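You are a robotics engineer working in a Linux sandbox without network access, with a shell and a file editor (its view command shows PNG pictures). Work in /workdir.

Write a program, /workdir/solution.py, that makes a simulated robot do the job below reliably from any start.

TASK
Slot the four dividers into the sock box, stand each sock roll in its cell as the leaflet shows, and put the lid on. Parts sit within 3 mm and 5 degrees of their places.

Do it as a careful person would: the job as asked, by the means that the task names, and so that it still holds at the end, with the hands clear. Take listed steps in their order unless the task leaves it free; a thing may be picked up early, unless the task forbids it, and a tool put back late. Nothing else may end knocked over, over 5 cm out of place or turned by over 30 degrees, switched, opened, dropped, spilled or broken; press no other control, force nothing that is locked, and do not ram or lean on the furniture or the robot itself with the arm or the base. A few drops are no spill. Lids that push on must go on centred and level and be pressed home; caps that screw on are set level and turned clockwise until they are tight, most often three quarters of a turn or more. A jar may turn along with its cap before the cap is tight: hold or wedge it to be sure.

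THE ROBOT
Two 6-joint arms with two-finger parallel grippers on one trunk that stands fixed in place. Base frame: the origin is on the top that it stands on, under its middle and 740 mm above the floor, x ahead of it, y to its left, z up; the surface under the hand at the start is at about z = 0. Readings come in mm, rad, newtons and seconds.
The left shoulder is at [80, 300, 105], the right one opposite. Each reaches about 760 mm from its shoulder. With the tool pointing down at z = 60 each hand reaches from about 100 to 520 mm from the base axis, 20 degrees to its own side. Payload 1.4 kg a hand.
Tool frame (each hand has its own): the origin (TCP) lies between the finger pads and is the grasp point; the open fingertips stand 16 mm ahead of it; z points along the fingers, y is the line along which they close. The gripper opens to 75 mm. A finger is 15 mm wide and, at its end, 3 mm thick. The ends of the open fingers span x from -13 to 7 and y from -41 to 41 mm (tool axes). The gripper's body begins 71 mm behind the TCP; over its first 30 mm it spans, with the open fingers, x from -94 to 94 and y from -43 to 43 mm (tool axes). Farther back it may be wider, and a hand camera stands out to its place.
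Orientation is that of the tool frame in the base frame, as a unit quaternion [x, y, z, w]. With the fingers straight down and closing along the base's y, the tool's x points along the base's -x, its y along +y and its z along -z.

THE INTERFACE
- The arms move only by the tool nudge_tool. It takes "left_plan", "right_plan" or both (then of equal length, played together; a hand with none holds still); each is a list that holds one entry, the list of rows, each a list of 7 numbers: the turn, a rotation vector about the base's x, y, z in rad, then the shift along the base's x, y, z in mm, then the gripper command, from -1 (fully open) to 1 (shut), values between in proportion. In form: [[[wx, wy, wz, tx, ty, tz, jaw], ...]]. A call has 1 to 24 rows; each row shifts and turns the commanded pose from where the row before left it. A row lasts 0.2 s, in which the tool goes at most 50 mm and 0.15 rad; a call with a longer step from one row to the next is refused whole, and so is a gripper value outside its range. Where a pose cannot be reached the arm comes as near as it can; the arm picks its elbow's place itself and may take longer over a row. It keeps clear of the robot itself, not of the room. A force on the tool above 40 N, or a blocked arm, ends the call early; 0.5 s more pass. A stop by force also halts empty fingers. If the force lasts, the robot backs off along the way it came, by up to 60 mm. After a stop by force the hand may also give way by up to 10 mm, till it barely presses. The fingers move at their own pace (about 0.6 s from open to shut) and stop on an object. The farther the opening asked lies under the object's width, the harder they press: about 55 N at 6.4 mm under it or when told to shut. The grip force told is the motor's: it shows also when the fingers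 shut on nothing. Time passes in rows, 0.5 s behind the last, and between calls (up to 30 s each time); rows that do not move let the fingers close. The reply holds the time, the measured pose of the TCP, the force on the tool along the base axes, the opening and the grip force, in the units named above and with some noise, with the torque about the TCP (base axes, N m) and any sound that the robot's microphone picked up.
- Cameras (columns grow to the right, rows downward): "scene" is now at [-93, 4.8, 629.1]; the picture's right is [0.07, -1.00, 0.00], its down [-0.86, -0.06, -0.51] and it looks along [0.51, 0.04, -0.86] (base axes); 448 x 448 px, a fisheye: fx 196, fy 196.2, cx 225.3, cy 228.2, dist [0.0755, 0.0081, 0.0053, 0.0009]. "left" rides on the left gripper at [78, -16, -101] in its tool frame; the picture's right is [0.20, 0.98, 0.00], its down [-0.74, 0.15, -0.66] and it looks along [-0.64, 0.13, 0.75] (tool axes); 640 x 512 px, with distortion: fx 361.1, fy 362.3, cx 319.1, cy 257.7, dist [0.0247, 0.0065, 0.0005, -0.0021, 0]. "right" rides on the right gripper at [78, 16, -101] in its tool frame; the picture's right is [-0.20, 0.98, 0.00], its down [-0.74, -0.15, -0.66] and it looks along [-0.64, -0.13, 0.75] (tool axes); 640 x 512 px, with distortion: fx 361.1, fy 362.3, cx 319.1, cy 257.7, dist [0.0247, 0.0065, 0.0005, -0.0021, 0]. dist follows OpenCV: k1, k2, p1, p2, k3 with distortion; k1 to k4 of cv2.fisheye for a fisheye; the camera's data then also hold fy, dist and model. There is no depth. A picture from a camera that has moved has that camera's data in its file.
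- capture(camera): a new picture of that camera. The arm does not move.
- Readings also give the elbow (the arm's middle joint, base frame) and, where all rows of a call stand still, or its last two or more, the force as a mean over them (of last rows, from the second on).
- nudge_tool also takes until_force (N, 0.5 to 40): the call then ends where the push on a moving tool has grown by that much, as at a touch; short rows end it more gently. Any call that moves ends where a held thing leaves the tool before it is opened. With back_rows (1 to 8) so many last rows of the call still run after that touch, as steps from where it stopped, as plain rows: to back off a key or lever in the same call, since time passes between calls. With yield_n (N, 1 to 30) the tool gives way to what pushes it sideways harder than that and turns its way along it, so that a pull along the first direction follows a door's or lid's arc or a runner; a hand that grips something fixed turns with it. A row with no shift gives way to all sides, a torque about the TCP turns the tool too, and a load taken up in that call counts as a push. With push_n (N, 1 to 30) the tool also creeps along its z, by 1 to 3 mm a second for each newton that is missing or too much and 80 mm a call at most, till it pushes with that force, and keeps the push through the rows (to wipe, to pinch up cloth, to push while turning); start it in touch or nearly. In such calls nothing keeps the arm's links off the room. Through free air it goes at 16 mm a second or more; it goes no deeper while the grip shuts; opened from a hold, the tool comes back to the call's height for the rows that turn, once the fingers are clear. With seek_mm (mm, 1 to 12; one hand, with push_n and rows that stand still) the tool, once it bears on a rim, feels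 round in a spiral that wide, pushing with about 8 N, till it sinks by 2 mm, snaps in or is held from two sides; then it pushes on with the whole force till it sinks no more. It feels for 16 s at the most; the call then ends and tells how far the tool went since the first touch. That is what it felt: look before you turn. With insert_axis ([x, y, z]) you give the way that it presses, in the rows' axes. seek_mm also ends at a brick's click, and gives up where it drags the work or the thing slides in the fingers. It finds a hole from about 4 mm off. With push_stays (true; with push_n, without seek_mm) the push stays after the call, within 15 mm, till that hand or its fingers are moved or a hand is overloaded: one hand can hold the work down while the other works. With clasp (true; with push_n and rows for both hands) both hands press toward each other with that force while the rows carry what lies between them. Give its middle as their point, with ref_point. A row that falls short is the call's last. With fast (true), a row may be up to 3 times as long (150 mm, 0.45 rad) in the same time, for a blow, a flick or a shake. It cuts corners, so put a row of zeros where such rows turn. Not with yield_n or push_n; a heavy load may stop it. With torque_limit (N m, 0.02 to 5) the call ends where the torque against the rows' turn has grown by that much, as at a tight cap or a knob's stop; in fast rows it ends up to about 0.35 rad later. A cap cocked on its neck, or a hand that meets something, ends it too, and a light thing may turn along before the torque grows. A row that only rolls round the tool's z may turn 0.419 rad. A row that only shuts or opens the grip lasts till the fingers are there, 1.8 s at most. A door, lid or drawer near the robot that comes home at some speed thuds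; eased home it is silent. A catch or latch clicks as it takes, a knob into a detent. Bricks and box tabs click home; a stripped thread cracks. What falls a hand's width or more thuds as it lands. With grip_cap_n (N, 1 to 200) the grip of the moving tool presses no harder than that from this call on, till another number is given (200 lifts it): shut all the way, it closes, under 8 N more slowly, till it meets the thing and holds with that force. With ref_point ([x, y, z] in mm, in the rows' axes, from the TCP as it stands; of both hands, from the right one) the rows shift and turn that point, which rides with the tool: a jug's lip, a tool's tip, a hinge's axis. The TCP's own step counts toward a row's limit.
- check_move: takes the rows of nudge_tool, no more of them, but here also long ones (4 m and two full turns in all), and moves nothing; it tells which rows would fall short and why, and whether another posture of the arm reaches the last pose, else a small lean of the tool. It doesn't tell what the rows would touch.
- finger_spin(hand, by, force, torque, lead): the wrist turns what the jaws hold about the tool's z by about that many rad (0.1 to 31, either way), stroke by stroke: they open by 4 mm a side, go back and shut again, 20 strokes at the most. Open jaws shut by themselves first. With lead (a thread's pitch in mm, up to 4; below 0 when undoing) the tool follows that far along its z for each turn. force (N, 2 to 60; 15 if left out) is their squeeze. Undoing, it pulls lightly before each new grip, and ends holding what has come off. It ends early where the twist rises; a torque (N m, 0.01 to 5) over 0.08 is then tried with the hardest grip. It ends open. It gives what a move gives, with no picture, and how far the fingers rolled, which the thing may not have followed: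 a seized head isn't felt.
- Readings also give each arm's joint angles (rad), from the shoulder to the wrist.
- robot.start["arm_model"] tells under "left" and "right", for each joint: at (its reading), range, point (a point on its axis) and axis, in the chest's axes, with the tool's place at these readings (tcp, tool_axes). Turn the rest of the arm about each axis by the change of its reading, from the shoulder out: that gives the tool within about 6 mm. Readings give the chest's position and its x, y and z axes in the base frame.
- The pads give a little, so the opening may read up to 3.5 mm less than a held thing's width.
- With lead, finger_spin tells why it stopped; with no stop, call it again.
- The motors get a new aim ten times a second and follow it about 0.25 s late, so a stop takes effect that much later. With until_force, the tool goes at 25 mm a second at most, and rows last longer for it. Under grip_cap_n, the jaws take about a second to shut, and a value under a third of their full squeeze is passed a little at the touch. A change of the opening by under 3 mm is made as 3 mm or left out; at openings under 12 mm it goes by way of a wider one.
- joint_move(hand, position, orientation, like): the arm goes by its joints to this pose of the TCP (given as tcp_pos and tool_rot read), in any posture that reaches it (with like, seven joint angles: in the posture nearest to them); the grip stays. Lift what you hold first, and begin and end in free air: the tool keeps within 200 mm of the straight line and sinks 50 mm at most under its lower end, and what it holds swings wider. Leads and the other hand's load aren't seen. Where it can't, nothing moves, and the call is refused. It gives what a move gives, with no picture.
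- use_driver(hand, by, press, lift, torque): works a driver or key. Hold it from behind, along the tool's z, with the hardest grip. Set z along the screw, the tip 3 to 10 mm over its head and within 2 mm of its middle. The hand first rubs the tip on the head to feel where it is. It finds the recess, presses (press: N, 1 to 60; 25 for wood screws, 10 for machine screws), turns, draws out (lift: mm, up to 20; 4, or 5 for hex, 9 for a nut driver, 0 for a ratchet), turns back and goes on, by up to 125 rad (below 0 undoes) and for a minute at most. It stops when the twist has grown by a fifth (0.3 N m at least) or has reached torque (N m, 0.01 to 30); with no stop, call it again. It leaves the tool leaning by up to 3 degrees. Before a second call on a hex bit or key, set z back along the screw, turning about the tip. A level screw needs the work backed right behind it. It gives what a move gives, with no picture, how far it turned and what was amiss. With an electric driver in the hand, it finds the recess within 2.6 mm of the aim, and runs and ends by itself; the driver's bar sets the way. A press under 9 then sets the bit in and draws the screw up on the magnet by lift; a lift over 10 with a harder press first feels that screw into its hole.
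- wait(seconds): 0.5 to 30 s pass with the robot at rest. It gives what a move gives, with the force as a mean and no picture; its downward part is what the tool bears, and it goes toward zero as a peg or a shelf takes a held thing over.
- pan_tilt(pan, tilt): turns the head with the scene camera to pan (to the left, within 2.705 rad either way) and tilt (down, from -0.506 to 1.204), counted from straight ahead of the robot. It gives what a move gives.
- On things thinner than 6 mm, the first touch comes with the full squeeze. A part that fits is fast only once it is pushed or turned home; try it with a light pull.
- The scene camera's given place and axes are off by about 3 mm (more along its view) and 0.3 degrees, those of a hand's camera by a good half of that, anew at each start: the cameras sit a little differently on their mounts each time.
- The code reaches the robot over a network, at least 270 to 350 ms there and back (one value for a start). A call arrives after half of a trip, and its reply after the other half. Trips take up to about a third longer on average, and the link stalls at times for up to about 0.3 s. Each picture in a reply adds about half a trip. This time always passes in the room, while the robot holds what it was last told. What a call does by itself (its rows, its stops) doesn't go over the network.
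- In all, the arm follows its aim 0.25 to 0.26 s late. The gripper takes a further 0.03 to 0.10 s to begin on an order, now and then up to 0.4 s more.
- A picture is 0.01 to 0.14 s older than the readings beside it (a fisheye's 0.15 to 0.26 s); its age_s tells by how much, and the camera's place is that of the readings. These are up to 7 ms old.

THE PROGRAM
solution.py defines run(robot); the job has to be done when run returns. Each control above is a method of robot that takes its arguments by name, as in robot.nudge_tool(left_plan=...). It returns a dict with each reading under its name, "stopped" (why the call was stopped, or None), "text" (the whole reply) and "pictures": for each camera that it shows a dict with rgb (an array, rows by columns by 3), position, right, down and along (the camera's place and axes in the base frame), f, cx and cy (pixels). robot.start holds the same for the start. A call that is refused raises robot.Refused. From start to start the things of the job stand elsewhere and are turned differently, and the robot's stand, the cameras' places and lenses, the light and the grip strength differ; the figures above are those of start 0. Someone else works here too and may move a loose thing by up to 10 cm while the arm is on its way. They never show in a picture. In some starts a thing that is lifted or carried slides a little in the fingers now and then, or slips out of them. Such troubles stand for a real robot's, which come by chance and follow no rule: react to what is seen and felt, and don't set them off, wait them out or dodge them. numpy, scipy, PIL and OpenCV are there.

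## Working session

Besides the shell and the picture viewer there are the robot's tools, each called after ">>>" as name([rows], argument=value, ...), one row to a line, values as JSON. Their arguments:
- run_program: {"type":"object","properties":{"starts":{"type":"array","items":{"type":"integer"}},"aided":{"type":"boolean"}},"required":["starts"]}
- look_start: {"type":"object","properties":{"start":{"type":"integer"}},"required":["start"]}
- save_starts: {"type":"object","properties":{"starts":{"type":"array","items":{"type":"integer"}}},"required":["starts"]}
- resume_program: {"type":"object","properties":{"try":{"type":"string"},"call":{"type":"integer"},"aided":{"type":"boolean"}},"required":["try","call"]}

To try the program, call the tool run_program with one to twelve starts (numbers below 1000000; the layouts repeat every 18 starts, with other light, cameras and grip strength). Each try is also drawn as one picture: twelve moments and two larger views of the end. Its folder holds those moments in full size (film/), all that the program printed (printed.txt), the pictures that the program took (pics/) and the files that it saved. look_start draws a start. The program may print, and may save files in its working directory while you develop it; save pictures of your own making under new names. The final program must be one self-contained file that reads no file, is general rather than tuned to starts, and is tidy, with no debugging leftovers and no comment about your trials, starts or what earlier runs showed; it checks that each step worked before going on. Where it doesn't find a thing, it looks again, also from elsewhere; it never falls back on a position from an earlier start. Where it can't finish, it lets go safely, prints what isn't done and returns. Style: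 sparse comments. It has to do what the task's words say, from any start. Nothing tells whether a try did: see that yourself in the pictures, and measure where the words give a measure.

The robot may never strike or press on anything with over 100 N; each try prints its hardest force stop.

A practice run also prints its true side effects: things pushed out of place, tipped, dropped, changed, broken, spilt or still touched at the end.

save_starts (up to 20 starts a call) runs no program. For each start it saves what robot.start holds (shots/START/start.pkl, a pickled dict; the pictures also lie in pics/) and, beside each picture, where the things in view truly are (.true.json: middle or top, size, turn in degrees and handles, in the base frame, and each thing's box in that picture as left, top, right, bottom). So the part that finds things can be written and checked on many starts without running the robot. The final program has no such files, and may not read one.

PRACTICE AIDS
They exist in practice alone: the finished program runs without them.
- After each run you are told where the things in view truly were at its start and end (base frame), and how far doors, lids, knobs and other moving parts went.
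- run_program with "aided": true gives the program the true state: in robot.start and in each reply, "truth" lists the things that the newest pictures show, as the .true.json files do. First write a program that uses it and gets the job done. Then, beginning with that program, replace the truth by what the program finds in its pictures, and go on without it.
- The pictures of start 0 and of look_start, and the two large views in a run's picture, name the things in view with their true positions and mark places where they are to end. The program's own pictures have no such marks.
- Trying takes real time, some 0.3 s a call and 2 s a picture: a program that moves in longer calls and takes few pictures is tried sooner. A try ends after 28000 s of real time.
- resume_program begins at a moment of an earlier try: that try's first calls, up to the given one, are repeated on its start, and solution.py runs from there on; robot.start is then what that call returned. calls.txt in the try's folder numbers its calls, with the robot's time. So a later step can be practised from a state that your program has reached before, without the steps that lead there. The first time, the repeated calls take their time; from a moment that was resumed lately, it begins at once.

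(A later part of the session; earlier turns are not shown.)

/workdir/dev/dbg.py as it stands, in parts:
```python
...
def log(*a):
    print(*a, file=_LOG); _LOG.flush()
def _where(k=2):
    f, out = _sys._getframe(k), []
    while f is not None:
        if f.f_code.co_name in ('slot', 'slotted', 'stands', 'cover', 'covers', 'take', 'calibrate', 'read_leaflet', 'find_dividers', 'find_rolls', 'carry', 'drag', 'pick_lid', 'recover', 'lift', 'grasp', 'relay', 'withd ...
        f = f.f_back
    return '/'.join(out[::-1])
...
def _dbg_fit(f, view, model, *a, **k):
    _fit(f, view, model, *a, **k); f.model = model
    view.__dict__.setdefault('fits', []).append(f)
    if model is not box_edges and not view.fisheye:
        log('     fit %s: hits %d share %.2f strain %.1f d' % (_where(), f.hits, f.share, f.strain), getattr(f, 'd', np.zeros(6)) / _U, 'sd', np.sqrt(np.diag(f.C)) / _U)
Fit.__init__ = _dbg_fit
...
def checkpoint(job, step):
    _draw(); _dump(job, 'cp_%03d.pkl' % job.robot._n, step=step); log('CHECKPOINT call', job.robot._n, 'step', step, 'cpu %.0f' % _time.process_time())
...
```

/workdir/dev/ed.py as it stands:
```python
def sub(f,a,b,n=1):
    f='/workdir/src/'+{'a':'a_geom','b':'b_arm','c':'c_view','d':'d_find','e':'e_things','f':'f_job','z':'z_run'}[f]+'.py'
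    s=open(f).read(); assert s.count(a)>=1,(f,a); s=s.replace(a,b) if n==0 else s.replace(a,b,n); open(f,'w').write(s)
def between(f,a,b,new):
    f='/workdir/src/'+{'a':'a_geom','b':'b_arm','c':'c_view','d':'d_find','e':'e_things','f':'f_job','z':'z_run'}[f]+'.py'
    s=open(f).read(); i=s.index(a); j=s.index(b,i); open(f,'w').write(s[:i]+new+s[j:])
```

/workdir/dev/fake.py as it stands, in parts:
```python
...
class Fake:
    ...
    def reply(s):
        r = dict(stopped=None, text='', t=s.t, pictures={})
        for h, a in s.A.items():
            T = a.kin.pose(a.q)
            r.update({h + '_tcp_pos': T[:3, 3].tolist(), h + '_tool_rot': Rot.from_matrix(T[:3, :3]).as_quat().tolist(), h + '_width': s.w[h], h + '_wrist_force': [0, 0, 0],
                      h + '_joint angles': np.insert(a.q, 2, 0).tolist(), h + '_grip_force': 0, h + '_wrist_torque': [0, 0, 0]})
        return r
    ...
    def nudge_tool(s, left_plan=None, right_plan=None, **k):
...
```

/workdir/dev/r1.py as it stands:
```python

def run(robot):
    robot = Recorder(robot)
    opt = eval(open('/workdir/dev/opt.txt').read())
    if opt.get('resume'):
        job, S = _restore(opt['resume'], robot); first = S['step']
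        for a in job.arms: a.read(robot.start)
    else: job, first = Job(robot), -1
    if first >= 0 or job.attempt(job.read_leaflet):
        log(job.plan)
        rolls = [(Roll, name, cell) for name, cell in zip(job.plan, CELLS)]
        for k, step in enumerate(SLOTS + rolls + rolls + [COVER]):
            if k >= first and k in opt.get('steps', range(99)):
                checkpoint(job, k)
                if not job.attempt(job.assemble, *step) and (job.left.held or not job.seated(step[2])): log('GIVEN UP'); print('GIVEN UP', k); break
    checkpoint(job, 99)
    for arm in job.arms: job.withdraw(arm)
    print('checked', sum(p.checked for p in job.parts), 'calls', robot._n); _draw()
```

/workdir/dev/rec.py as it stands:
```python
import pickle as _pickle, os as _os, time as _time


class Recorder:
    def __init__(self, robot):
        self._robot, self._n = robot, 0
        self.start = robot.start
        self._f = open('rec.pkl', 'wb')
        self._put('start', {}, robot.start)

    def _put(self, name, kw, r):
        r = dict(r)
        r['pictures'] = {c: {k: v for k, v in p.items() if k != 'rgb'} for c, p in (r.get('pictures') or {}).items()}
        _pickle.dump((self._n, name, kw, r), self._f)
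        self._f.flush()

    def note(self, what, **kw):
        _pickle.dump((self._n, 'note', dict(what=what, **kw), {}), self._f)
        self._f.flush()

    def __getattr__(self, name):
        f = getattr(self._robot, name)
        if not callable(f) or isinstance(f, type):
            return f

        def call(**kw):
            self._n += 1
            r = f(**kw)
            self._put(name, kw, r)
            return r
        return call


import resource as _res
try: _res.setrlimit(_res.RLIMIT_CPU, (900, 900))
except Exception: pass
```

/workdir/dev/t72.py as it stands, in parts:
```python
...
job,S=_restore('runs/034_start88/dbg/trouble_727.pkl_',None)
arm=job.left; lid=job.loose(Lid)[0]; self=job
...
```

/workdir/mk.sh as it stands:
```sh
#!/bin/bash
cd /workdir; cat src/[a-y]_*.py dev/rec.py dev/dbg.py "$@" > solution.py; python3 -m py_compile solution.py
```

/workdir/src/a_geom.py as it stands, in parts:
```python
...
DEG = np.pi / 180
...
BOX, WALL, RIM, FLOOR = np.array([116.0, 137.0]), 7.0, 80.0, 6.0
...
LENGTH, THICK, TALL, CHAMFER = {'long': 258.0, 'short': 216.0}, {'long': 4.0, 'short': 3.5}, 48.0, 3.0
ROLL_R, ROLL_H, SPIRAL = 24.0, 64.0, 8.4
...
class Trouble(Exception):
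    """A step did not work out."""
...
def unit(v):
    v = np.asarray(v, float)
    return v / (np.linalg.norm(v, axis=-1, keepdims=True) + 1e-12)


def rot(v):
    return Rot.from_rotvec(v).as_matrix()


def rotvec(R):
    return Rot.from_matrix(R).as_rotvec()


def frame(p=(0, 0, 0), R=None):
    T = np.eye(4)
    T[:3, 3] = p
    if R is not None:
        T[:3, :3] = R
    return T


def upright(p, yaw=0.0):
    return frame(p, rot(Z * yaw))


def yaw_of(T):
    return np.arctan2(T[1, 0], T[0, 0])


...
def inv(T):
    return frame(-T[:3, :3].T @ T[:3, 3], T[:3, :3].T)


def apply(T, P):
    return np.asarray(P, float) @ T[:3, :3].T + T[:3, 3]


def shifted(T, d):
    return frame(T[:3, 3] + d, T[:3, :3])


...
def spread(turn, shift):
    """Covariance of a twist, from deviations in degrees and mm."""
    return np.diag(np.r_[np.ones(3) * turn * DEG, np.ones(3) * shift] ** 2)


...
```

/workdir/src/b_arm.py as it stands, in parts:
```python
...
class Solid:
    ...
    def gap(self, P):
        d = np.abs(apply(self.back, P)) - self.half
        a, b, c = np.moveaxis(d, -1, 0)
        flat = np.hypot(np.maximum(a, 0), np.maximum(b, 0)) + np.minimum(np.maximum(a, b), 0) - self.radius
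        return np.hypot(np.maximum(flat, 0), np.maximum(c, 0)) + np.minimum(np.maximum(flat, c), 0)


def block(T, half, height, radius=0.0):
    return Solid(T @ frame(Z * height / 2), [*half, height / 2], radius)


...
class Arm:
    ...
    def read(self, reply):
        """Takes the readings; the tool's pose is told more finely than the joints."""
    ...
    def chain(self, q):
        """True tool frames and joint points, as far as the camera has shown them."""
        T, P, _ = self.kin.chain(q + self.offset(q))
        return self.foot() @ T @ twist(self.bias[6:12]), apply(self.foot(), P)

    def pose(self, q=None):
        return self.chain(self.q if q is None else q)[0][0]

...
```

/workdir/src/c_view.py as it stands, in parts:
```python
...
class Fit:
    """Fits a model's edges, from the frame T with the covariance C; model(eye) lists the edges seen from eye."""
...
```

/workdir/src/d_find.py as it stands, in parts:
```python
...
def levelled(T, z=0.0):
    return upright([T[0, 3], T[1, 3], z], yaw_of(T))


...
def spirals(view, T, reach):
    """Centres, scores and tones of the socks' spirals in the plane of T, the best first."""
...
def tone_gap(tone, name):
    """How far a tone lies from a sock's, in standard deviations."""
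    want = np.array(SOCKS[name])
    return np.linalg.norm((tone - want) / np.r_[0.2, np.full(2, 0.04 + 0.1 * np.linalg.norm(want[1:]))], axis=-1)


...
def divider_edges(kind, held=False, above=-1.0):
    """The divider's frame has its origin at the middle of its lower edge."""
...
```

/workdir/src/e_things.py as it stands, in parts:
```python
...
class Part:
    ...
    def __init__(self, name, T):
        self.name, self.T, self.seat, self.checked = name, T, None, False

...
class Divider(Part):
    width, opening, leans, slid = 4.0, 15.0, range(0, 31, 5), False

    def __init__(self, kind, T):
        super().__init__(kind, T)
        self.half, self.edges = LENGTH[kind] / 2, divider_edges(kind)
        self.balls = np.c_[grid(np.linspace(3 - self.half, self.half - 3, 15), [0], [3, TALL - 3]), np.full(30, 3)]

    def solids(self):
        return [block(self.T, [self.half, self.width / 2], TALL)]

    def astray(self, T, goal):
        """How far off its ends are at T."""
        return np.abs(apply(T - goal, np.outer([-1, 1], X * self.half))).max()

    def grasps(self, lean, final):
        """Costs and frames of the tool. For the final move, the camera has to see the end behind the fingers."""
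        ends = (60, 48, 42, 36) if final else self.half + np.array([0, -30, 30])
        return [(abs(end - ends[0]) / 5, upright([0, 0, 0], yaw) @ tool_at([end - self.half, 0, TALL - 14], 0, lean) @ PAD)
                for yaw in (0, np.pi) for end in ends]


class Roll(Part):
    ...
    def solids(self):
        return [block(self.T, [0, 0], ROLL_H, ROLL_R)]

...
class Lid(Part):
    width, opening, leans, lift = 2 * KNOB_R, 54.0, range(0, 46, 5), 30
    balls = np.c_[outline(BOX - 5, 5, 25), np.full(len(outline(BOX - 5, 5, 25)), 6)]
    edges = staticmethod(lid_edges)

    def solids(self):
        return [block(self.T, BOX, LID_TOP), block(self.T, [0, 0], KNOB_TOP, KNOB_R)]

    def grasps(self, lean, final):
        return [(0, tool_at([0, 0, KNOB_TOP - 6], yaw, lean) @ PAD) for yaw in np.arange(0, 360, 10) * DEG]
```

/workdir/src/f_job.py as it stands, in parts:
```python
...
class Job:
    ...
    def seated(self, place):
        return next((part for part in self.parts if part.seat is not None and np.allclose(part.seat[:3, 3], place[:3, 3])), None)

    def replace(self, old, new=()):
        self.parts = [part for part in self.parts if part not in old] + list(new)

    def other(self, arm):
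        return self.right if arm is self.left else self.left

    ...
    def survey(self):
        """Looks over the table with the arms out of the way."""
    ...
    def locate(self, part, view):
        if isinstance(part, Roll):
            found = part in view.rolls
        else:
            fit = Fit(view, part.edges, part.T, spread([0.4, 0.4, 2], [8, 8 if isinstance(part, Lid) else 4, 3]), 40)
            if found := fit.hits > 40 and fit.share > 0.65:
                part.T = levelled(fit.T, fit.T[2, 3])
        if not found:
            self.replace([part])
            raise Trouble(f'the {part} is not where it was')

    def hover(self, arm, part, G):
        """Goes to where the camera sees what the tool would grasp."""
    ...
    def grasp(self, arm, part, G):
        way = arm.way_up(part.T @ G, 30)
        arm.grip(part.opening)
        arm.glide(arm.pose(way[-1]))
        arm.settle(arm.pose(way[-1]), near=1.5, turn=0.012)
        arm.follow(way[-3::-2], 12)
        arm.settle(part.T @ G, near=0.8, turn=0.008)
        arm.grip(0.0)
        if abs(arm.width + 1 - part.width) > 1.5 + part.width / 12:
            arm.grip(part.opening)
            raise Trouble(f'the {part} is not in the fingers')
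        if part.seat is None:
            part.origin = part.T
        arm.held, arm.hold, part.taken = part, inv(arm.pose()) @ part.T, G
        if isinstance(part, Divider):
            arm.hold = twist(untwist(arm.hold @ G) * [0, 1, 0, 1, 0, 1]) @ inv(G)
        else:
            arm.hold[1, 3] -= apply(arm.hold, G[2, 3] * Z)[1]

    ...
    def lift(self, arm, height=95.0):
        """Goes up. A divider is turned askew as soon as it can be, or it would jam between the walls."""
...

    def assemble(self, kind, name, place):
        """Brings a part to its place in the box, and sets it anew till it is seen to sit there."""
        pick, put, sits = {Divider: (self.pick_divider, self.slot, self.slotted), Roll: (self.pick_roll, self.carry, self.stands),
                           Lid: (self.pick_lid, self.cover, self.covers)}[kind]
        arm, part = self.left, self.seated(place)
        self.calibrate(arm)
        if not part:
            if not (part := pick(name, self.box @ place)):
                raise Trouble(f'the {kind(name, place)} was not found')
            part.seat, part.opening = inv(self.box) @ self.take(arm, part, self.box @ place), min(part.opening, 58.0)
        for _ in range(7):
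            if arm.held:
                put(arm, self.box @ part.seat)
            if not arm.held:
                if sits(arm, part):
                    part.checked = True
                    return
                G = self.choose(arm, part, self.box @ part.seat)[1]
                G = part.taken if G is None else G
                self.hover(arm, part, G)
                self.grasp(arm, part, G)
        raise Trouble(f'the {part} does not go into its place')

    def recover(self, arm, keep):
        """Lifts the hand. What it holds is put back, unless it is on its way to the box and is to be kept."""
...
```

```bash
cd /workdir && cp -r src old/src_037 && python3 - <<'E'
exec(open('dev/ed.py').read())
sub('e',"self.name, self.T, self.seat, self.checked = name, T, None, False","self.name, self.T, self.seat, self.checked, self.fallen = name, T, None, False, False")
sub('e','''    width, opening, leans, slid = 4.0, 15.0, range(0, 31, 5), False
''','''    width, opening, leans, slid = 4.0, 15.0, range(0, 31, 5), False
    landings = [(4, 0), (FLOOR + TALL, 0), (RIM, 0)]
''')
sub('e','''    edges = staticmethod(lid_edges)
''','''    edges, landings = staticmethod(lid_edges), [(3, 0), (20, 6), (45, 20), (RIM, 0)]
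''')
sub('f','''    def assemble(self, kind, name, place):''','''    def by_box(self, part):
        return block(self.box, BOX, 500).gap(apply(part.T, part.balls[:, :3])).min() < 0

    def trace(self, arm, part):
        """Looks for a part that has slipped out, on whatever it may have landed."""
        T, others = levelled(part.T), [other for other in self.parts if other is not part]
        if isinstance(part, Roll):
            view = self.view(arm, apply(T, Z * ROLL_H), dist=230)
            found = [frame(p - Z * ROLL_H, part.T[:3, :3]) for p, _, tone in spirals(view, shifted(T, Z * (FLOOR + ROLL_H)), 60)
                     if tone_gap(tone, part.name) < 4 and all(other.solids()[0].gap(p - Z * 5) > 0 for other in others)]
        else:
            lid = isinstance(part, Lid)
            across = T[:3, 1] * np.sign(T[:3, 1] @ (T[:3, 3] - arm.kin.base))
            view = self.view(arm, apply(T, Z * 40), None if lid else np.arctan2(*across[1::-1]), 360 if lid else 290, 22)
            model, tip = lid_edges if lid else divider_edges(part.name, True), np.cross(Z, unit((T - self.box)[:3, 3]))
            guesses = [frame(T[:3, 3] + Z * z, rot(tip * tilt * DEG) @ T[:3, :3]) @ upright(self.rng.normal(0, 20 if lid else 8, 3) * [1, 1, 0], self.rng.normal(0, 0.06))
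                       for z, tilt in part.landings * 12]
            fits = [Fit(view, model, Fit(view, model, guess, spread(3, 12)).T, spread(2, 4), 15) for guess in guesses]
            found = [fit.T for fit in sorted(fits, key=lambda fit: -fit.hits) if fit.hits > 100 and fit.share > 0.7]
        if not found:
            self.replace([] if self.by_box(part) else [part])
            raise Trouble(f'the {part} has slipped out and is not seen')
        part.T = found[0]

    def assemble(self, kind, name, place):''')
sub('f','''                if sits(arm, part):
''','''                if part.fallen:
                    self.trace(arm, part)
                elif sits(arm, part):
''')
sub('f',"arm.held, arm.hold, part.taken = part, inv(arm.pose()) @ part.T, G","arm.held, arm.hold, part.taken, part.fallen = part, inv(arm.pose()) @ part.T, G, False")
sub('f','''            self.replace([part])
            arm.held = None
        self.lift(arm)
''','''            arm.held, part.fallen, part.T = None, True, levelled(arm.pose() @ arm.hold, FLOOR)
            if part.seat is None or isinstance(part, Roll) and not self.by_box(part):
                self.replace([part])
        self.lift(arm)
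''')
s=open('dev/r1.py').read()
s=s.replace("first = S['step']","first = opt.get('step', S.get('step'))")
s=s.replace("        for a in job.arms: a.read(robot.start)\n","""        for a in job.arms: a.read(robot.start)
        for p in job.parts: p.__dict__.setdefault('fallen', False)
        if 'trouble' in opt['resume']:
            job.setbacks = 1
            for a in job.arms: job.recover(a, True)
            job.survey()
""")
open('dev/r1.py','w').write(s)
s=open('dev/dbg.py').read()
s=s.replace("'withdraw', 'rescue')","'withdraw', 'rescue', 'trace')")
s=s.replace("    if model is not box_edges and not view.fisheye:\n","    if _QUIET: view.fits.pop()\n    elif model is not box_edges and not view.fisheye:\n")
s+='''_QUIET = []
_trace = Job.trace
def _dbg_trace(self, arm, part):
    t0, T0 = _time.process_time(), part.T
    _view = Job.view
    def view(*a, **k):
        v = _view(*a, **k); _QUIET.append(1); return v
    Job.view = view
    try: _trace(self, arm, part)
    finally:
        Job.view = _view; _QUIET.clear()
        name = {'Lid': 'lid', 'Divider': part.name + ' divider', 'Roll': part.name + ' sock'}[type(part).__name__]
        true = [(t['centre'], t['yaw'], t['tilt']) for t in arm.reply.get('truth') or [] if name in t['name']]
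        half = {'Lid': 17.5, 'Divider': 24, 'Roll': 32}[type(part).__name__]
        log('TRACE', self.robot._n, part, 'from', T0[:3, 3], '%.0f' % (yaw_of(T0) / DEG), 'to', apply(part.T, Z * half), 'yaw %.1f tilt %.1f' % (yaw_of(part.T) / DEG, np.arccos(min(part.T[2, 2], 1)) / DEG), 'true', true, 'cpu %.1f' % (_time.process_time() - t0))
Job.trace = _dbg_trace
'''
open('dev/dbg.py','w').write(s)
E
echo "{'resume':'/workdir/runs/037_start92/dbg/trouble_039.pkl_','step':0,'steps':[0]}" > dev/opt.txt; ./mk.sh dev/r1.py; sed -n 36,42p runs/037_start92/calls.txt | cut -c1-150
```

```text
36 86.4 s capture
37 88.5 s nudge_tool
38 90.5 s nudge_tool
39 91.9 s nudge_tool
40 93.8 s wait
41 95.8 s wait
42 101.6 s nudge_tool
```

>>> resume_program(try="037_start92", call=39, aided=true)

```text
start 92: the program ran to its end; ended at 240 s after 69 calls; force stops 0; side effects: none; picture: runs/038_start92/film.png
truly, at the start (base frame, mm): long divider middle [329.0, 642.0, 24.0], turned -87.0 degrees; short divider middle [194.0, 590.0, 32.0], turned -90.0 degrees; long divider middle [296.0, 590.0, 32.0], turned -90.0 degrees; short divider middle [228.0, 590.0, 32.0], turned -90.0 degrees; black sock roll middle [126.0, 54.0, 32.0], turned 146.0 degrees; grey sock roll middle [48.0, -146.0, 32.0], turned 95.0 degrees; white sock roll middle [360.0, 61.0, 32.0], turned 29.0 degrees; blue sock roll middle [440.0, -52.0, 32.0], turned -151.0 degrees; green sock roll middle [454.0, 94.0, 32.0], turned 84.0 degrees; teal sock roll middle [488.0, 24.0, 32.0], turned -102.0 degrees; red sock roll middle [283.0, -167.0, 32.0], turned 86.0 degrees; yellow sock roll middle [114.0, 172.0, 32.0], turned -163.0 degrees; pink sock roll middle [452.0, -188.0, 32.0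], turned 161.0 degrees; sock box lid middle [498.0, 611.0, 18.0], turned 85.0 degrees; sock box middle [325.0, 280.0, 40.0], turned -90.0 degrees; leaflet middle [665.0, 238.0, 133.0], turned -90.0 degrees
truly, at the end (base frame, mm): long divider middle [329.0, 642.0, 24.0], turned -87.0 degrees; short divider middle [194.0, 590.0, 32.0], turned -90.0 degrees; long divider middle [362.0, 281.0, 30.0], turned 90.0 degrees; short divider middle [228.0, 590.0, 32.0], turned -90.0 degrees; black sock roll middle [126.0, 54.0, 32.0], turned 146.0 degrees; grey sock roll middle [48.0, -146.0, 32.0], turned 95.0 degrees; white sock roll middle [360.0, 61.0, 32.0], turned 29.0 degrees; blue sock roll middle [440.0, -52.0, 32.0], turned -151.0 degrees; green sock roll middle [454.0, 94.0, 32.0], turned 84.0 degrees; teal sock roll middle [488.0, 24.0, 32.0], turned -102.0 degrees; red sock roll middle [283.0, -167.0, 32.0], turned 86.0 degrees; yellow sock roll middle [114.0, 172.0, 32.0], turned -163.0 degrees; pink sock roll middle [452.0, -188.0, 32.0], turned 161.0 degrees; sock box lid middle [498.0, 611.0, 18.0], turned 85.0 degrees
checked 1 calls 69
```

```bash
cd /workdir && grep -v "glide\|settle\|sink" runs/038_start92/log.txt | cut -c1-240; echo "{'resume':'/workdir/runs/037_start106/dbg/trouble_695.pkl_','step':22}" > dev/opt.txt
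```

```text
['black', 'grey', 'white', 'blue', 'green', 'teal', 'red', 'yellow', 'pink']
CHECKPOINT call 7 step 0 cpu 2
 10 left  trace:1514                     box ok hits 172 share 0.94 strain  0.7 moved [ 0.2 -0.3 -0.4] tcp [312.2 256.9 199.2] w 75.0 rolls 3
TRACE 10 long divider from [366.3 285.2   6. ] -75 to [365.  285.3  29.2] yaw -75.3 tilt 0.3 true [([329.0, 642.0, 24.0], -87.0, 0), ([360.0, 281.0, 30.0], 105.0, 0)] cpu 3.3
     choose left long divider [365.1 285.4   5.2] cost 26 [-71.   0.  39.] (yaw -75 lean 0) (yaw -90 lean 0) t 0.1
 32 left  slot:1352                      box ok hits 113 share 0.80 strain  2.5 moved [ 0.2 -1.2  0.4] tcp [327.  422.8 135.5] w 3.1 rolls 3
     fit slot:1352: hits 55 share 0.95 strain 4.7 d [ 0.3  2.9 -0.  -2.6 -0.4 -6.9] sd [0.1 0.4 0.2 0.4 0.3 2. ]
 34 left  slot:1355                      box ok hits 153 share 0.84 strain  3.5 moved [ 0.1  2.2 -0. ] tcp [348.  354.9 139.1] w 3.1 rolls 3
     fit slot:1355: hits 49 share 0.84 strain 0.3 d [ 0.1  0.8  0.1 -0.8  0.2 -1.4] sd [0.2 0.2 0.2 0.3 0.4 1.9]
 42 left  slot:1367                      box ok hits 122 share 0.87 strain  1.4 moved [-0.2 -1.2  0.4] tcp [365.8 354.6 109.7] w 3.1 rolls 3
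 65 left  slotted:1375                   box ok hits 161 share 0.94 strain  0.6 moved [ 0.4  0.2 -0.7] tcp [328. 276. 179.] w 75.0 rolls 3
     fit slotted:1376: hits 162 share 0.96 strain 0.0 d [ 0.   0.   0.  -0.  -0.   0.2] sd [0.1 0.2 0.1 0.3 0.3 0.5]
CHECK 65 long divider True [-0.   0.   0.2] [0. 0. 0.]
CHECKPOINT call 65 step 99 cpu 7
```

>>> resume_program(try="037_start106", call=695, aided=true)

```text
start 106: the program ran to its end; ended at 1528 s after 55 calls; force stops 0; side effects: none; picture: runs/039_start106/film.png
truly, at the start (base frame, mm): long divider middle [532.0, 444.0, 32.0], turned -135.0 degrees; short divider middle [484.0, 492.0, 32.0], turned -135.0 degrees; long divider middle [613.0, 428.0, 24.0], turned -119.0 degrees; short divider middle [508.0, 468.0, 32.0], turned -135.0 degrees; black sock roll middle [108.0, 87.0, 32.0], turned -92.0 degrees; grey sock roll middle [-61.0, -71.0, 32.0], turned -18.0 degrees; white sock roll middle [288.0, -30.0, 32.0], turned 155.0 degrees; blue sock roll middle [364.0, -90.0, 32.0], turned -143.0 degrees; green sock roll middle [221.0, -79.0, 32.0], turned 65.0 degrees; teal sock roll middle [201.0, -198.0, 32.0], turned 18.0 degrees; red sock roll middle [565.0, 136.0, 32.0], turned -159.0 degrees; yellow sock roll middle [20.0, 169.0, 32.0], turned 74.0 degrees; pink sock roll middle [123.0, -160.0, 32.0], turned 179.0 degrees; sock box lid middle [783.0, 250.0, 18.0], turned -20.0 degrees; leaflet middle [498.0, -180.0, 133.0], turned -134.0 degrees; sock box middle [357.0, 180.0, 40.0], turned -135.0 degrees
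truly, at the end (base frame, mm): long divider middle [384.0, 154.0, 30.0], turned -135.0 degrees; short divider middle [327.0, 149.0, 30.0], turned 135.0 degrees; long divider middle [331.0, 207.0, 30.0], turned -135.0 degrees; short divider middle [388.0, 211.0, 30.0], turned 135.0 degrees; black sock roll middle [471.0, 190.0, 38.0], turned -1.0 degrees; grey sock roll middle [410.0, 128.0, 38.0], turned 163.0 degrees; white sock roll middle [347.0, 66.0, 38.0], turned -159.0 degrees; blue sock roll middle [420.0, 241.0, 38.0], turned -83.0 degrees; green sock roll middle [358.0, 180.0, 38.0], turned 126.0 degrees; teal sock roll middle [295.0, 117.0, 38.0], turned 18.0 degrees; red sock roll middle [367.0, 295.0, 38.0], turned -159.0 degrees; yellow sock roll middle [304.0, 231.0, 38.0], turned 75.0 degrees; pink sock roll middle [243.0, 171.0, 38.0], turned -151.0 degrees; sock box lid middle [357.0, 180.0, 92.0], turned -135.0 degrees
checked 14 calls 55
```

```bash
cd /workdir && grep "TRACE\|CHECK " runs/039_start106/log.txt | cut -c1-240; cat >> dev/dbg.py <<'E'
_DROP = dict(rows=None)
_send = Arm.send
def _dbg_send(self, aims):
    if not self.held or _DROP['rows'] is None or self.opening > 0: return _send(self, aims)
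    j = _DROP['rows']; _DROP['rows'] -= len(aims)
    if j >= len(aims): return _send(self, aims)
    _DROP['rows'] = None
    rows = []
    for k, T in enumerate(self.kin.chain(aims[:j + 3])[0]):
        turn, shift = rotvec(T[:3, :3] @ self.sent[:3, :3].T).round(4), (T - self.sent)[:3, 3].round(1)
        self.sent = frame(self.sent[:3, 3] + shift, rot(turn) @ self.sent[:3, :3])
        rows.append([*turn.tolist(), *shift.tolist(), float(1 - (self.held.width + 14) * (k >= j) / 37.5)])
    self.aim = aims[:j + 3][-1]
    rows += [[0] * 6 + rows[-1][6:]] * 3 + [[0] * 6 + [1]] * 5
    for part in (rows[:-20], rows[-20:]):
        for i in range(0, len(part), 24): self.read(self.robot.nudge_tool(**{self.name + '_plan': [part[i:i + 24]]}))
    log('DROP', self.robot._n, self.held, _where(), 'w', self.width, 'step %.0f' % np.linalg.norm(rows[min(j, len(rows) - 1)][3:6]), (self.pose() @ self.hold)[:3, 3])
    raise Trouble('forced drop')
Arm.send = _dbg_send
E
python3 - <<'E'
s=open('/workdir/dev/r1.py').read()
s=s.replace("                checkpoint(job, k)\n","""                checkpoint(job, k)
                if k in opt.get('drops', ()): _DROP['rows'] = int(dice.integers(*{Divider: (8, 100), Roll: (8, 50), Lid: (8, 70)}[step[0]]))
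""")
s=s.replace("    if opt.get('resume'):\n","    dice = np.random.default_rng(int(np.sum(robot.start['pictures']['scene']['rgb'])) if robot.start['pictures'].get('scene') else 0)\n    if opt.get('resume'):\n",1)
s=s.replace("(job.left.held or not job.seated(step[2]))","(job.left.held or not job.seated(step[2]) or job.seated(step[2]).fallen)")
open('/workdir/dev/r1.py','w').write(s)
E
echo "{'steps':[22],'drops':[22]}" > dev/opt.txt; ./mk.sh dev/r1.py
```

```text
TRACE 10 box lid from [421.8 229.    6. ] -25 to [424.6 269.8  97.8] yaw 2.7 tilt 5.8 true [([421.0, 269.0, 96.0], -87.0, 6)] cpu 4.5
CHECK 51 box lid True [ 0.7 -0.1  0.4] [ 0.1 -0.  -0.4]
```

>>> run_program(starts=[109,110,111,112,113,115,116,117], aided=true)

```text
start 109: the program ran to its end; ended at 189 s after 89 calls; force stops 0; side effects: none; picture: runs/040_start109/film.png
truly, at the start (base frame, mm): long divider middle [324.0, 433.0, 24.0], turned -89.0 degrees; short divider middle [194.0, 390.0, 32.0], turned -90.0 degrees; long divider middle [296.0, 390.0, 32.0], turned -90.0 degrees; short divider middle [228.0, 390.0, 32.0], turned -90.0 degrees; black sock roll middle [116.0, -93.0, 32.0], turned 47.0 degrees; grey sock roll middle [119.0, 73.0, 32.0], turned 40.0 degrees; white sock roll middle [563.0, -268.0, 32.0], turned 83.0 degrees; green sock roll middle [276.0, -404.0, 32.0], turned 30.0 degrees; teal sock roll middle [507.0, 100.0, 32.0], turned 170.0 degrees; red sock roll middle [455.0, -216.0, 32.0], turned -162.0 degrees; yellow sock roll middle [357.0, -210.0, 32.0], turned 72.0 degrees; pink sock roll middle [349.0, -117.0, 32.0], turned -59.0 degrees; sock box lid middle [481.0, 429.0, 18.0], turned -91.0 degrees; sock box middle [325.0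, 80.0, 40.0], turned -90.0 degrees; leaflet middle [678.0, 22.0, 133.0], turned -90.0 degrees
truly, at the end (base frame, mm): long divider middle [324.0, 433.0, 24.0], turned -89.0 degrees; short divider middle [194.0, 390.0, 32.0], turned -90.0 degrees; long divider middle [296.0, 390.0, 32.0], turned -90.0 degrees; short divider middle [228.0, 390.0, 32.0], turned -90.0 degrees; black sock roll middle [116.0, -93.0, 32.0], turned 47.0 degrees; grey sock roll middle [119.0, 73.0, 32.0], turned 40.0 degrees; white sock roll middle [563.0, -268.0, 32.0], turned 83.0 degrees; blue sock roll middle [194.0, -439.0, 32.0], turned -82.0 degrees; green sock roll middle [276.0, -404.0, 32.0], turned 30.0 degrees; teal sock roll middle [507.0, 100.0, 32.0], turned 170.0 degrees; red sock roll middle [455.0, -216.0, 32.0], turned -162.0 degrees; yellow sock roll middle [357.0, -210.0, 32.0], turned 72.0 degrees; pink sock roll middle [349.0, -117.0, 32.0], turned -59.0 degrees; sock box lid middle [325.0, 80.0, 92.0], turned -90.0 degrees
Setback: forced drop
checked 1 calls 89

start 110: the program ran to its end; ended at 195 s after 93 calls; force stops 0; side effects: none; picture: runs/040_start110/film.png
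truly, at the start (base frame, mm): long divider middle [329.0, 642.0, 24.0], turned -87.0 degrees; short divider middle [194.0, 590.0, 32.0], turned -90.0 degrees; long divider middle [296.0, 590.0, 32.0], turned -90.0 degrees; short divider middle [228.0, 590.0, 32.0], turned -90.0 degrees; black sock roll middle [126.0, 54.0, 32.0], turned 146.0 degrees; grey sock roll middle [48.0, -146.0, 32.0], turned 95.0 degrees; white sock roll middle [360.0, 61.0, 32.0], turned 29.0 degrees; blue sock roll middle [440.0, -52.0, 32.0], turned -151.0 degrees; green sock roll middle [454.0, 94.0, 32.0], turned 84.0 degrees; teal sock roll middle [488.0, 24.0, 32.0], turned -102.0 degrees; red sock roll middle [283.0, -167.0, 32.0], turned 86.0 degrees; yellow sock roll middle [114.0, 172.0, 32.0], turned -163.0 degrees; pink sock roll middle [452.0, -188.0, 32.0], turned 161.0 degrees; sock box lid middle [498.0, 611.0, 18.0], turned 85.0 degrees; sock box middle [325.0, 280.0, 40.0], turned -90.0 degrees; leaflet middle [665.0, 238.0, 133.0], turned -90.0 degrees
truly, at the end (base frame, mm): long divider middle [329.0, 642.0, 24.0], turned -87.0 degrees; short divider middle [194.0, 590.0, 32.0], turned -90.0 degrees; long divider middle [296.0, 590.0, 32.0], turned -90.0 degrees; short divider middle [228.0, 590.0, 32.0], turned -90.0 degrees; black sock roll middle [126.0, 54.0, 32.0], turned 146.0 degrees; grey sock roll middle [48.0, -146.0, 32.0], turned 95.0 degrees; white sock roll middle [360.0, 61.0, 32.0], turned 29.0 degrees; blue sock roll middle [440.0, -52.0, 32.0], turned -151.0 degrees; green sock roll middle [454.0, 94.0, 32.0], turned 84.0 degrees; teal sock roll middle [488.0, 24.0, 32.0], turned -102.0 degrees; red sock roll middle [283.0, -167.0, 32.0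], turned 86.0 degrees; yellow sock roll middle [114.0, 172.0, 32.0], turned -163.0 degrees; pink sock roll middle [452.0, -188.0, 32.0], turned 161.0 degrees; sock box lid middle [325.0, 280.0, 92.0], turned 90.0 degrees
Setback: forced drop
checked 1 calls 93

start 111: the program ran to its end; ended at 207 s after 93 calls; force stops 0; side effects: none; picture: runs/040_start111/film.png
truly, at the start (base frame, mm): long divider middle [169.0, 473.0, 24.0], turned -90.0 degrees; short divider middle [194.0, 490.0, 32.0], turned -90.0 degrees; long divider middle [347.0, 468.0, 24.0], turned -99.0 degrees; short divider middle [228.0, 490.0, 32.0], turned -90.0 degrees; black sock roll middle [142.0, -233.0, 32.0], turned 60.0 degrees; grey sock roll middle [340.0, -40.0, 32.0], turned -101.0 degrees; white sock roll middle [313.0, -194.0, 32.0], turned 42.0 degrees; blue sock roll middle [100.0, -55.0, 32.0], turned 4.0 degrees; green sock roll middle [467.0, -193.0, 32.0], turned 29.0 degrees; teal sock roll middle [432.0, -93.0, 32.0], turned 108.0 degrees; red sock roll middle [275.0, -359.0, 32.0], turned -62.0 degrees; yellow sock roll middle [143.0, 26.0, 32.0], turned -142.0 degrees; pink sock roll middle [249.0, -66.0, 32.0], turned 58.0 degrees; sock box lid middle [568.0, 528.0, 18.0], turned -112.0 degrees; sock box middle [325.0, 180.0, 40.0], turned -90.0 degrees; leaflet middle [659.0, 101.0, 133.0], turned -89.0 degrees
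truly, at the end (base frame, mm): long divider middle [169.0, 473.0, 24.0], turned -90.0 degrees; short divider middle [194.0, 490.0, 32.0], turned -90.0 degrees; long divider middle [347.0, 468.0, 24.0], turned -99.0 degrees; short divider middle [228.0, 490.0, 32.0], turned -90.0 degrees; black sock roll middle [142.0, -233.0, 32.0], turned 60.0 degrees; grey sock roll middle [340.0, -40.0, 32.0], turned -101.0 degrees; white sock roll middle [313.0, -194.0, 32.0], turned 42.0 degrees; blue sock roll middle [100.0, -55.0, 32.0], turned 4.0 degrees; green sock roll middle [467.0, -193.0, 32.0], turned 29.0 degrees; teal sock roll middle [432.0, -93.0, 32.0], turned 108.0 degrees; red sock roll middle [275.0, -359.0, 32.0], turned -62.0 degrees; yellow sock roll middle [143.0, 26.0, 32.0], turned -142.0 degrees; pink sock roll middle [249.0, -66.0, 32.0], turned 58.0 degrees; sock box lid middle [325.0, 180.0, 92.0], turned -90.0 degrees
Setback: forced drop
checked 1 calls 93

start 112: the program ran to its end; ended at 442 s after 232 calls; force stops 0; side effects: none; picture: runs/040_start112/film.png
truly, at the start (base frame, mm): long divider middle [351.0, 619.0, 24.0], turned -94.0 degrees; short divider middle [194.0, 590.0, 32.0], turned -90.0 degrees; long divider middle [316.0, 610.0, 24.0], turned -88.0 degrees; short divider middle [228.0, 590.0, 32.0], turned -90.0 degrees; black sock roll middle [95.0, -62.0, 32.0], turned 21.0 degrees; grey sock roll middle [527.0, -201.0, 32.0], turned 95.0 degrees; white sock roll middle [313.0, -228.0, 32.0], turned 100.0 degrees; blue sock roll middle [132.0, 126.0, 32.0], turned -169.0 degrees; green sock roll middle [363.0, 11.0, 32.0], turned 179.0 degrees; teal sock roll middle [526.0, -89.0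, 32.0], turned 45.0 degrees; red sock roll middle [494.0, 232.0, 32.0], turned -177.0 degrees; yellow sock roll middle [199.0, -17.0, 32.0], turned -94.0 degrees; pink sock roll middle [290.0, 53.0, 32.0], turned -39.0 degrees; sock box lid middle [550.0, 676.0, 18.0], turned -71.0 degrees; sock box middle [325.0, 280.0, 40.0], turned -90.0 degrees; leaflet middle [654.0, 217.0, 133.0], turned -88.0 degrees
truly, at the end (base frame, mm): long divider middle [351.0, 619.0, 24.0], turned -94.0 degrees; short divider middle [194.0, 590.0, 32.0], turned -90.0 degrees; long divider middle [316.0, 610.0, 24.0], turned -88.0 degrees; short divider middle [228.0, 590.0, 32.0], turned -90.0 degrees; black sock roll middle [95.0, -62.0, 32.0], turned 21.0 degrees; grey sock roll middle [527.0, -201.0, 32.0], turned 95.0 degrees; white sock roll middle [313.0, -228.0, 32.0], turned 100.0 degrees; blue sock roll middle [132.0, 126.0, 32.0], turned -169.0 degrees; green sock roll middle [363.0, 11.0, 32.0], turned 179.0 degrees; teal sock roll middle [526.0, -89.0, 32.0], turned 45.0 degrees; red sock roll middle [494.0, 232.0, 32.0], turned -177.0 degrees; yellow sock roll middle [199.0, -17.0, 32.0], turned -94.0 degrees; pink sock roll middle [290.0, 53.0, 32.0], turned -39.0 degrees; sock box lid middle [322.0, 281.0, 92.0], turned -90.0 degrees
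Setback: forced drop
checked 1 calls 232

start 113: the program ran to its end; ended at 185 s after 86 calls; force stops 0; side effects: none; picture: runs/040_start113/film.png
truly, at the start (base frame, mm): long divider middle [132.0, 479.0, 24.0], turned -103.0 degrees; short divider middle [194.0, 490.0, 32.0], turned -90.0 degrees; long divider middle [373.0, 509.0, 24.0], turned -86.0 degrees; short divider middle [228.0, 490.0, 32.0], turned -90.0 degrees; black sock roll middle [490.0, 12.0, 32.0], turned 55.0 degrees; grey sock roll middle [324.0, -44.0, 32.0], turned 80.0 degrees; white sock roll middle [512.0, 174.0, 32.0], turned 68.0 degrees; blue sock roll middle [146.0, -34.0, 32.0], turned -108.0 degrees; green sock roll middle [383.0, -206.0, 32.0], turned -154.0 degrees; teal sock roll middle [331.0, -125.0, 32.0], turned 62.0 degrees; red sock roll middle [484.0, -106.0, 32.0], turned 32.0 degrees; yellow sock roll middle [59.0, 156.0, 32.0], turned -88.0 degrees; pink sock roll middle [463.0, -284.0, 32.0], turned 171.0 degrees; sock box lid middle [556.0, 549.0, 18.0], turned 10.0 degrees; sock box middle [325.0, 180.0, 40.0], turned -90.0 degrees; leaflet middle [674.0, 120.0, 133.0], turned -90.0 degrees
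truly, at the end (base frame, mm): short divider middle [194.0, 490.0, 32.0], turned -90.0 degrees; long divider middle [373.0, 509.0, 24.0], turned -86.0 degrees; short divider middle [228.0, 490.0, 32.0], turned -90.0 degrees; black sock roll middle [490.0, 12.0, 32.0], turned 55.0 degrees; grey sock roll middle [324.0, -44.0, 32.0], turned 80.0 degrees; white sock roll middle [512.0, 174.0, 32.0], turned 68.0 degrees; blue sock roll middle [146.0, -34.0, 32.0], turned -108.0 degrees; green sock roll middle [383.0, -206.0, 32.0], turned -154.0 degrees; teal sock roll middle [331.0, -125.0, 32.0], turned 62.0 degrees; red sock roll middle [484.0, -106.0, 32.0], turned 32.0 degrees; yellow sock roll middle [59.0, 156.0, 32.0], turned -88.0 degrees; pink sock roll middle [463.0, -284.0, 32.0], turned 171.0 degrees; sock box lid middle [325.0, 180.0, 92.0], turned -90.0 degrees
Setback: forced drop
checked 1 calls 86

start 115: the program ran to its end; ended at 184 s after 92 calls; force stops 0; side effects: none; picture: runs/040_start115/film.png
truly, at the start (base frame, mm): long divider middle [262.0, 590.0, 32.0], turned -90.0 degrees; short divider middle [194.0, 590.0, 32.0], turned -90.0 degrees; long divider middle [309.0, 568.0, 32.0], turned -90.0 degrees; short divider middle [228.0, 590.0, 32.0], turned -90.0 degrees; black sock roll middle [413.0, 71.0, 32.0], turned 122.0 degrees; grey sock roll middle [378.0, -121.0, 32.0], turned -1.0 degrees; white sock roll middle [265.0, 67.0, 32.0], turned 8.0 degrees; blue sock roll middle [106.0, -84.0, 32.0], turned -15.0 degrees; green sock roll middle [272.0, -56.0, 32.0], turned 121.0 degrees; teal sock roll middle [119.0, 194.0, 32.0], turned -18.0 degrees; red sock roll middle [479.0, -24.0, 32.0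], turned -8.0 degrees; yellow sock roll middle [86.0, 106.0, 32.0], turned 29.0 degrees; pink sock roll middle [491.0, 173.0, 32.0], turned 84.0 degrees; sock box lid middle [522.0, 713.0, 18.0], turned 158.0 degrees; sock box middle [325.0, 280.0, 40.0], turned -90.0 degrees; leaflet middle [674.0, 220.0, 133.0], turned -90.0 degrees
truly, at the end (base frame, mm): long divider middle [262.0, 590.0, 32.0], turned -90.0 degrees; short divider middle [194.0, 590.0, 32.0], turned -90.0 degrees; long divider middle [309.0, 568.0, 32.0], turned -90.0 degrees; short divider middle [228.0, 590.0, 32.0], turned -90.0 degrees; black sock roll middle [413.0, 71.0, 32.0], turned 122.0 degrees; grey sock roll middle [378.0, -121.0, 32.0], turned -1.0 degrees; white sock roll middle [265.0, 67.0, 32.0], turned 8.0 degrees; blue sock roll middle [106.0, -84.0, 32.0], turned -15.0 degrees; green sock roll middle [272.0, -56.0, 32.0], turned 121.0 degrees; teal sock roll middle [119.0, 194.0, 32.0], turned -18.0 degrees; red sock roll middle [479.0, -24.0, 32.0], turned -8.0 degrees; yellow sock roll middle [86.0, 106.0, 32.0], turned 29.0 degrees; pink sock roll middle [491.0, 173.0, 32.0], turned 84.0 degrees; sock box lid middle [325.0, 280.0, 92.0], turned 90.0 degrees
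Setback: forced drop
checked 1 calls 92

start 116: the program ran to its end; ended at 195 s after 91 calls; force stops 0; side effects: none; picture: runs/040_start116/film.png
truly, at the start (base frame, mm): long divider middle [338.0, 477.0, 24.0], turned -84.0 degrees; short divider middle [194.0, 490.0, 32.0], turned -90.0 degrees; long divider middle [296.0, 490.0, 32.0], turned -90.0 degrees; short divider middle [228.0, 490.0, 32.0], turned -90.0 degrees; black sock roll middle [336.0, -89.0, 32.0], turned 112.0 degrees; grey sock roll middle [95.0, -78.0, 32.0], turned 36.0 degrees; white sock roll middle [442.0, -179.0, 32.0], turned -41.0 degrees; blue sock roll middle [357.0, -320.0, 32.0], turned -75.0 degrees; green sock roll middle [345.0, -240.0, 32.0], turned 34.0 degrees; teal sock roll middle [515.0, 141.0, 32.0], turned 160.0 degrees; red sock roll middle [515.0, -17.0, 32.0], turned -106.0 degrees; yellow sock roll middle [306.0, -9.0, 32.0], turned -104.0 degrees; pink sock roll middle [143.0, 84.0, 32.0], turned 154.0 degrees; sock box lid middle [550.0, 552.0, 18.0], turned 140.0 degrees; sock box middle [325.0, 180.0, 40.0], turned -90.0 degrees; leaflet middle [675.0, 129.0, 133.0], turned -91.0 degrees
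truly, at the end (base frame, mm): long divider middle [338.0, 477.0, 24.0], turned -84.0 degrees; short divider middle [194.0, 490.0, 32.0], turned -90.0 degrees; long divider middle [296.0, 490.0, 32.0], turned -90.0 degrees; short divider middle [228.0, 490.0, 32.0], turned -90.0 degrees; black sock roll middle [336.0, -89.0, 32.0], turned 112.0 degrees; grey sock roll middle [95.0, -78.0, 32.0], turned 36.0 degrees; white sock roll middle [442.0, -179.0, 32.0], turned -41.0 degrees; blue sock roll middle [357.0, -320.0, 32.0], turned -75.0 degrees; green sock roll middle [345.0, -240.0, 32.0], turned 34.0 degrees; teal sock roll middle [515.0, 141.0, 32.0], turned 160.0 degrees; red sock roll middle [515.0, -17.0, 32.0], turned -106.0 degrees; yellow sock roll middle [306.0, -9.0, 32.0], turned -104.0 degrees; pink sock roll middle [143.0, 84.0, 32.0], turned 154.0 degrees; sock box lid middle [325.0, 180.0, 92.0], turned 90.0 degrees
Setback: forced drop
checked 1 calls 91

start 117: the program ran to its end; ended at 231 s after 104 calls; force stops 0; side effects: none; picture: runs/040_start117/film.png
truly, at the start (base frame, mm): long divider middle [157.0, 593.0, 24.0], turned -84.0 degrees; short divider middle [194.0, 590.0, 32.0], turned -90.0 degrees; long divider middle [296.0, 589.0, 32.0], turned -90.0 degrees; short divider middle [228.0, 590.0, 32.0], turned -90.0 degrees; black sock roll middle [338.0, -117.0, 32.0], turned 106.0 degrees; grey sock roll middle [256.0, -130.0, 32.0], turned -34.0 degrees; white sock roll middle [483.0, -50.0, 32.0], turned -110.0 degrees; blue sock roll middle [191.0, -43.0, 32.0], turned 16.0 degrees; green sock roll middle [391.0, -8.0, 32.0], turned -48.0 degrees; teal sock roll middle [347.0, 85.0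, 32.0], turned 108.0 degrees; red sock roll middle [167.0, 89.0, 32.0], turned -54.0 degrees; yellow sock roll middle [370.0, -226.0, 32.0], turned 24.0 degrees; pink sock roll middle [504.0, 179.0, 32.0], turned -148.0 degrees; sock box lid middle [459.0, 595.0, 18.0], turned -83.0 degrees; sock box middle [325.0, 280.0, 40.0], turned -90.0 degrees; leaflet middle [675.0, 159.0, 133.0], turned -88.0 degrees
truly, at the end (base frame, mm): long divider middle [157.0, 593.0, 24.0], turned -84.0 degrees; short divider middle [194.0, 590.0, 32.0], turned -90.0 degrees; long divider middle [296.0, 589.0, 32.0], turned -90.0 degrees; short divider middle [228.0, 590.0, 32.0], turned -90.0 degrees; black sock roll middle [338.0, -117.0, 32.0], turned 106.0 degrees; grey sock roll middle [256.0, -130.0, 32.0], turned -34.0 degrees; white sock roll middle [483.0, -50.0, 32.0], turned -110.0 degrees; blue sock roll middle [191.0, -43.0, 32.0], turned 16.0 degrees; green sock roll middle [391.0, -8.0, 32.0], turned -48.0 degrees; teal sock roll middle [347.0, 85.0, 32.0], turned 108.0 degrees; red sock roll middle [167.0, 89.0, 32.0], turned -54.0 degrees; yellow sock roll middle [370.0, -226.0, 32.0], turned 24.0 degrees; pink sock roll middle [504.0, 179.0, 32.0], turned -148.0 degrees; sock box lid middle [325.0, 280.0, 92.0], turned -90.0 degrees
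Setback: forced drop
Setback: the box lid has slipped out and is not seen
checked 1 calls 104
```

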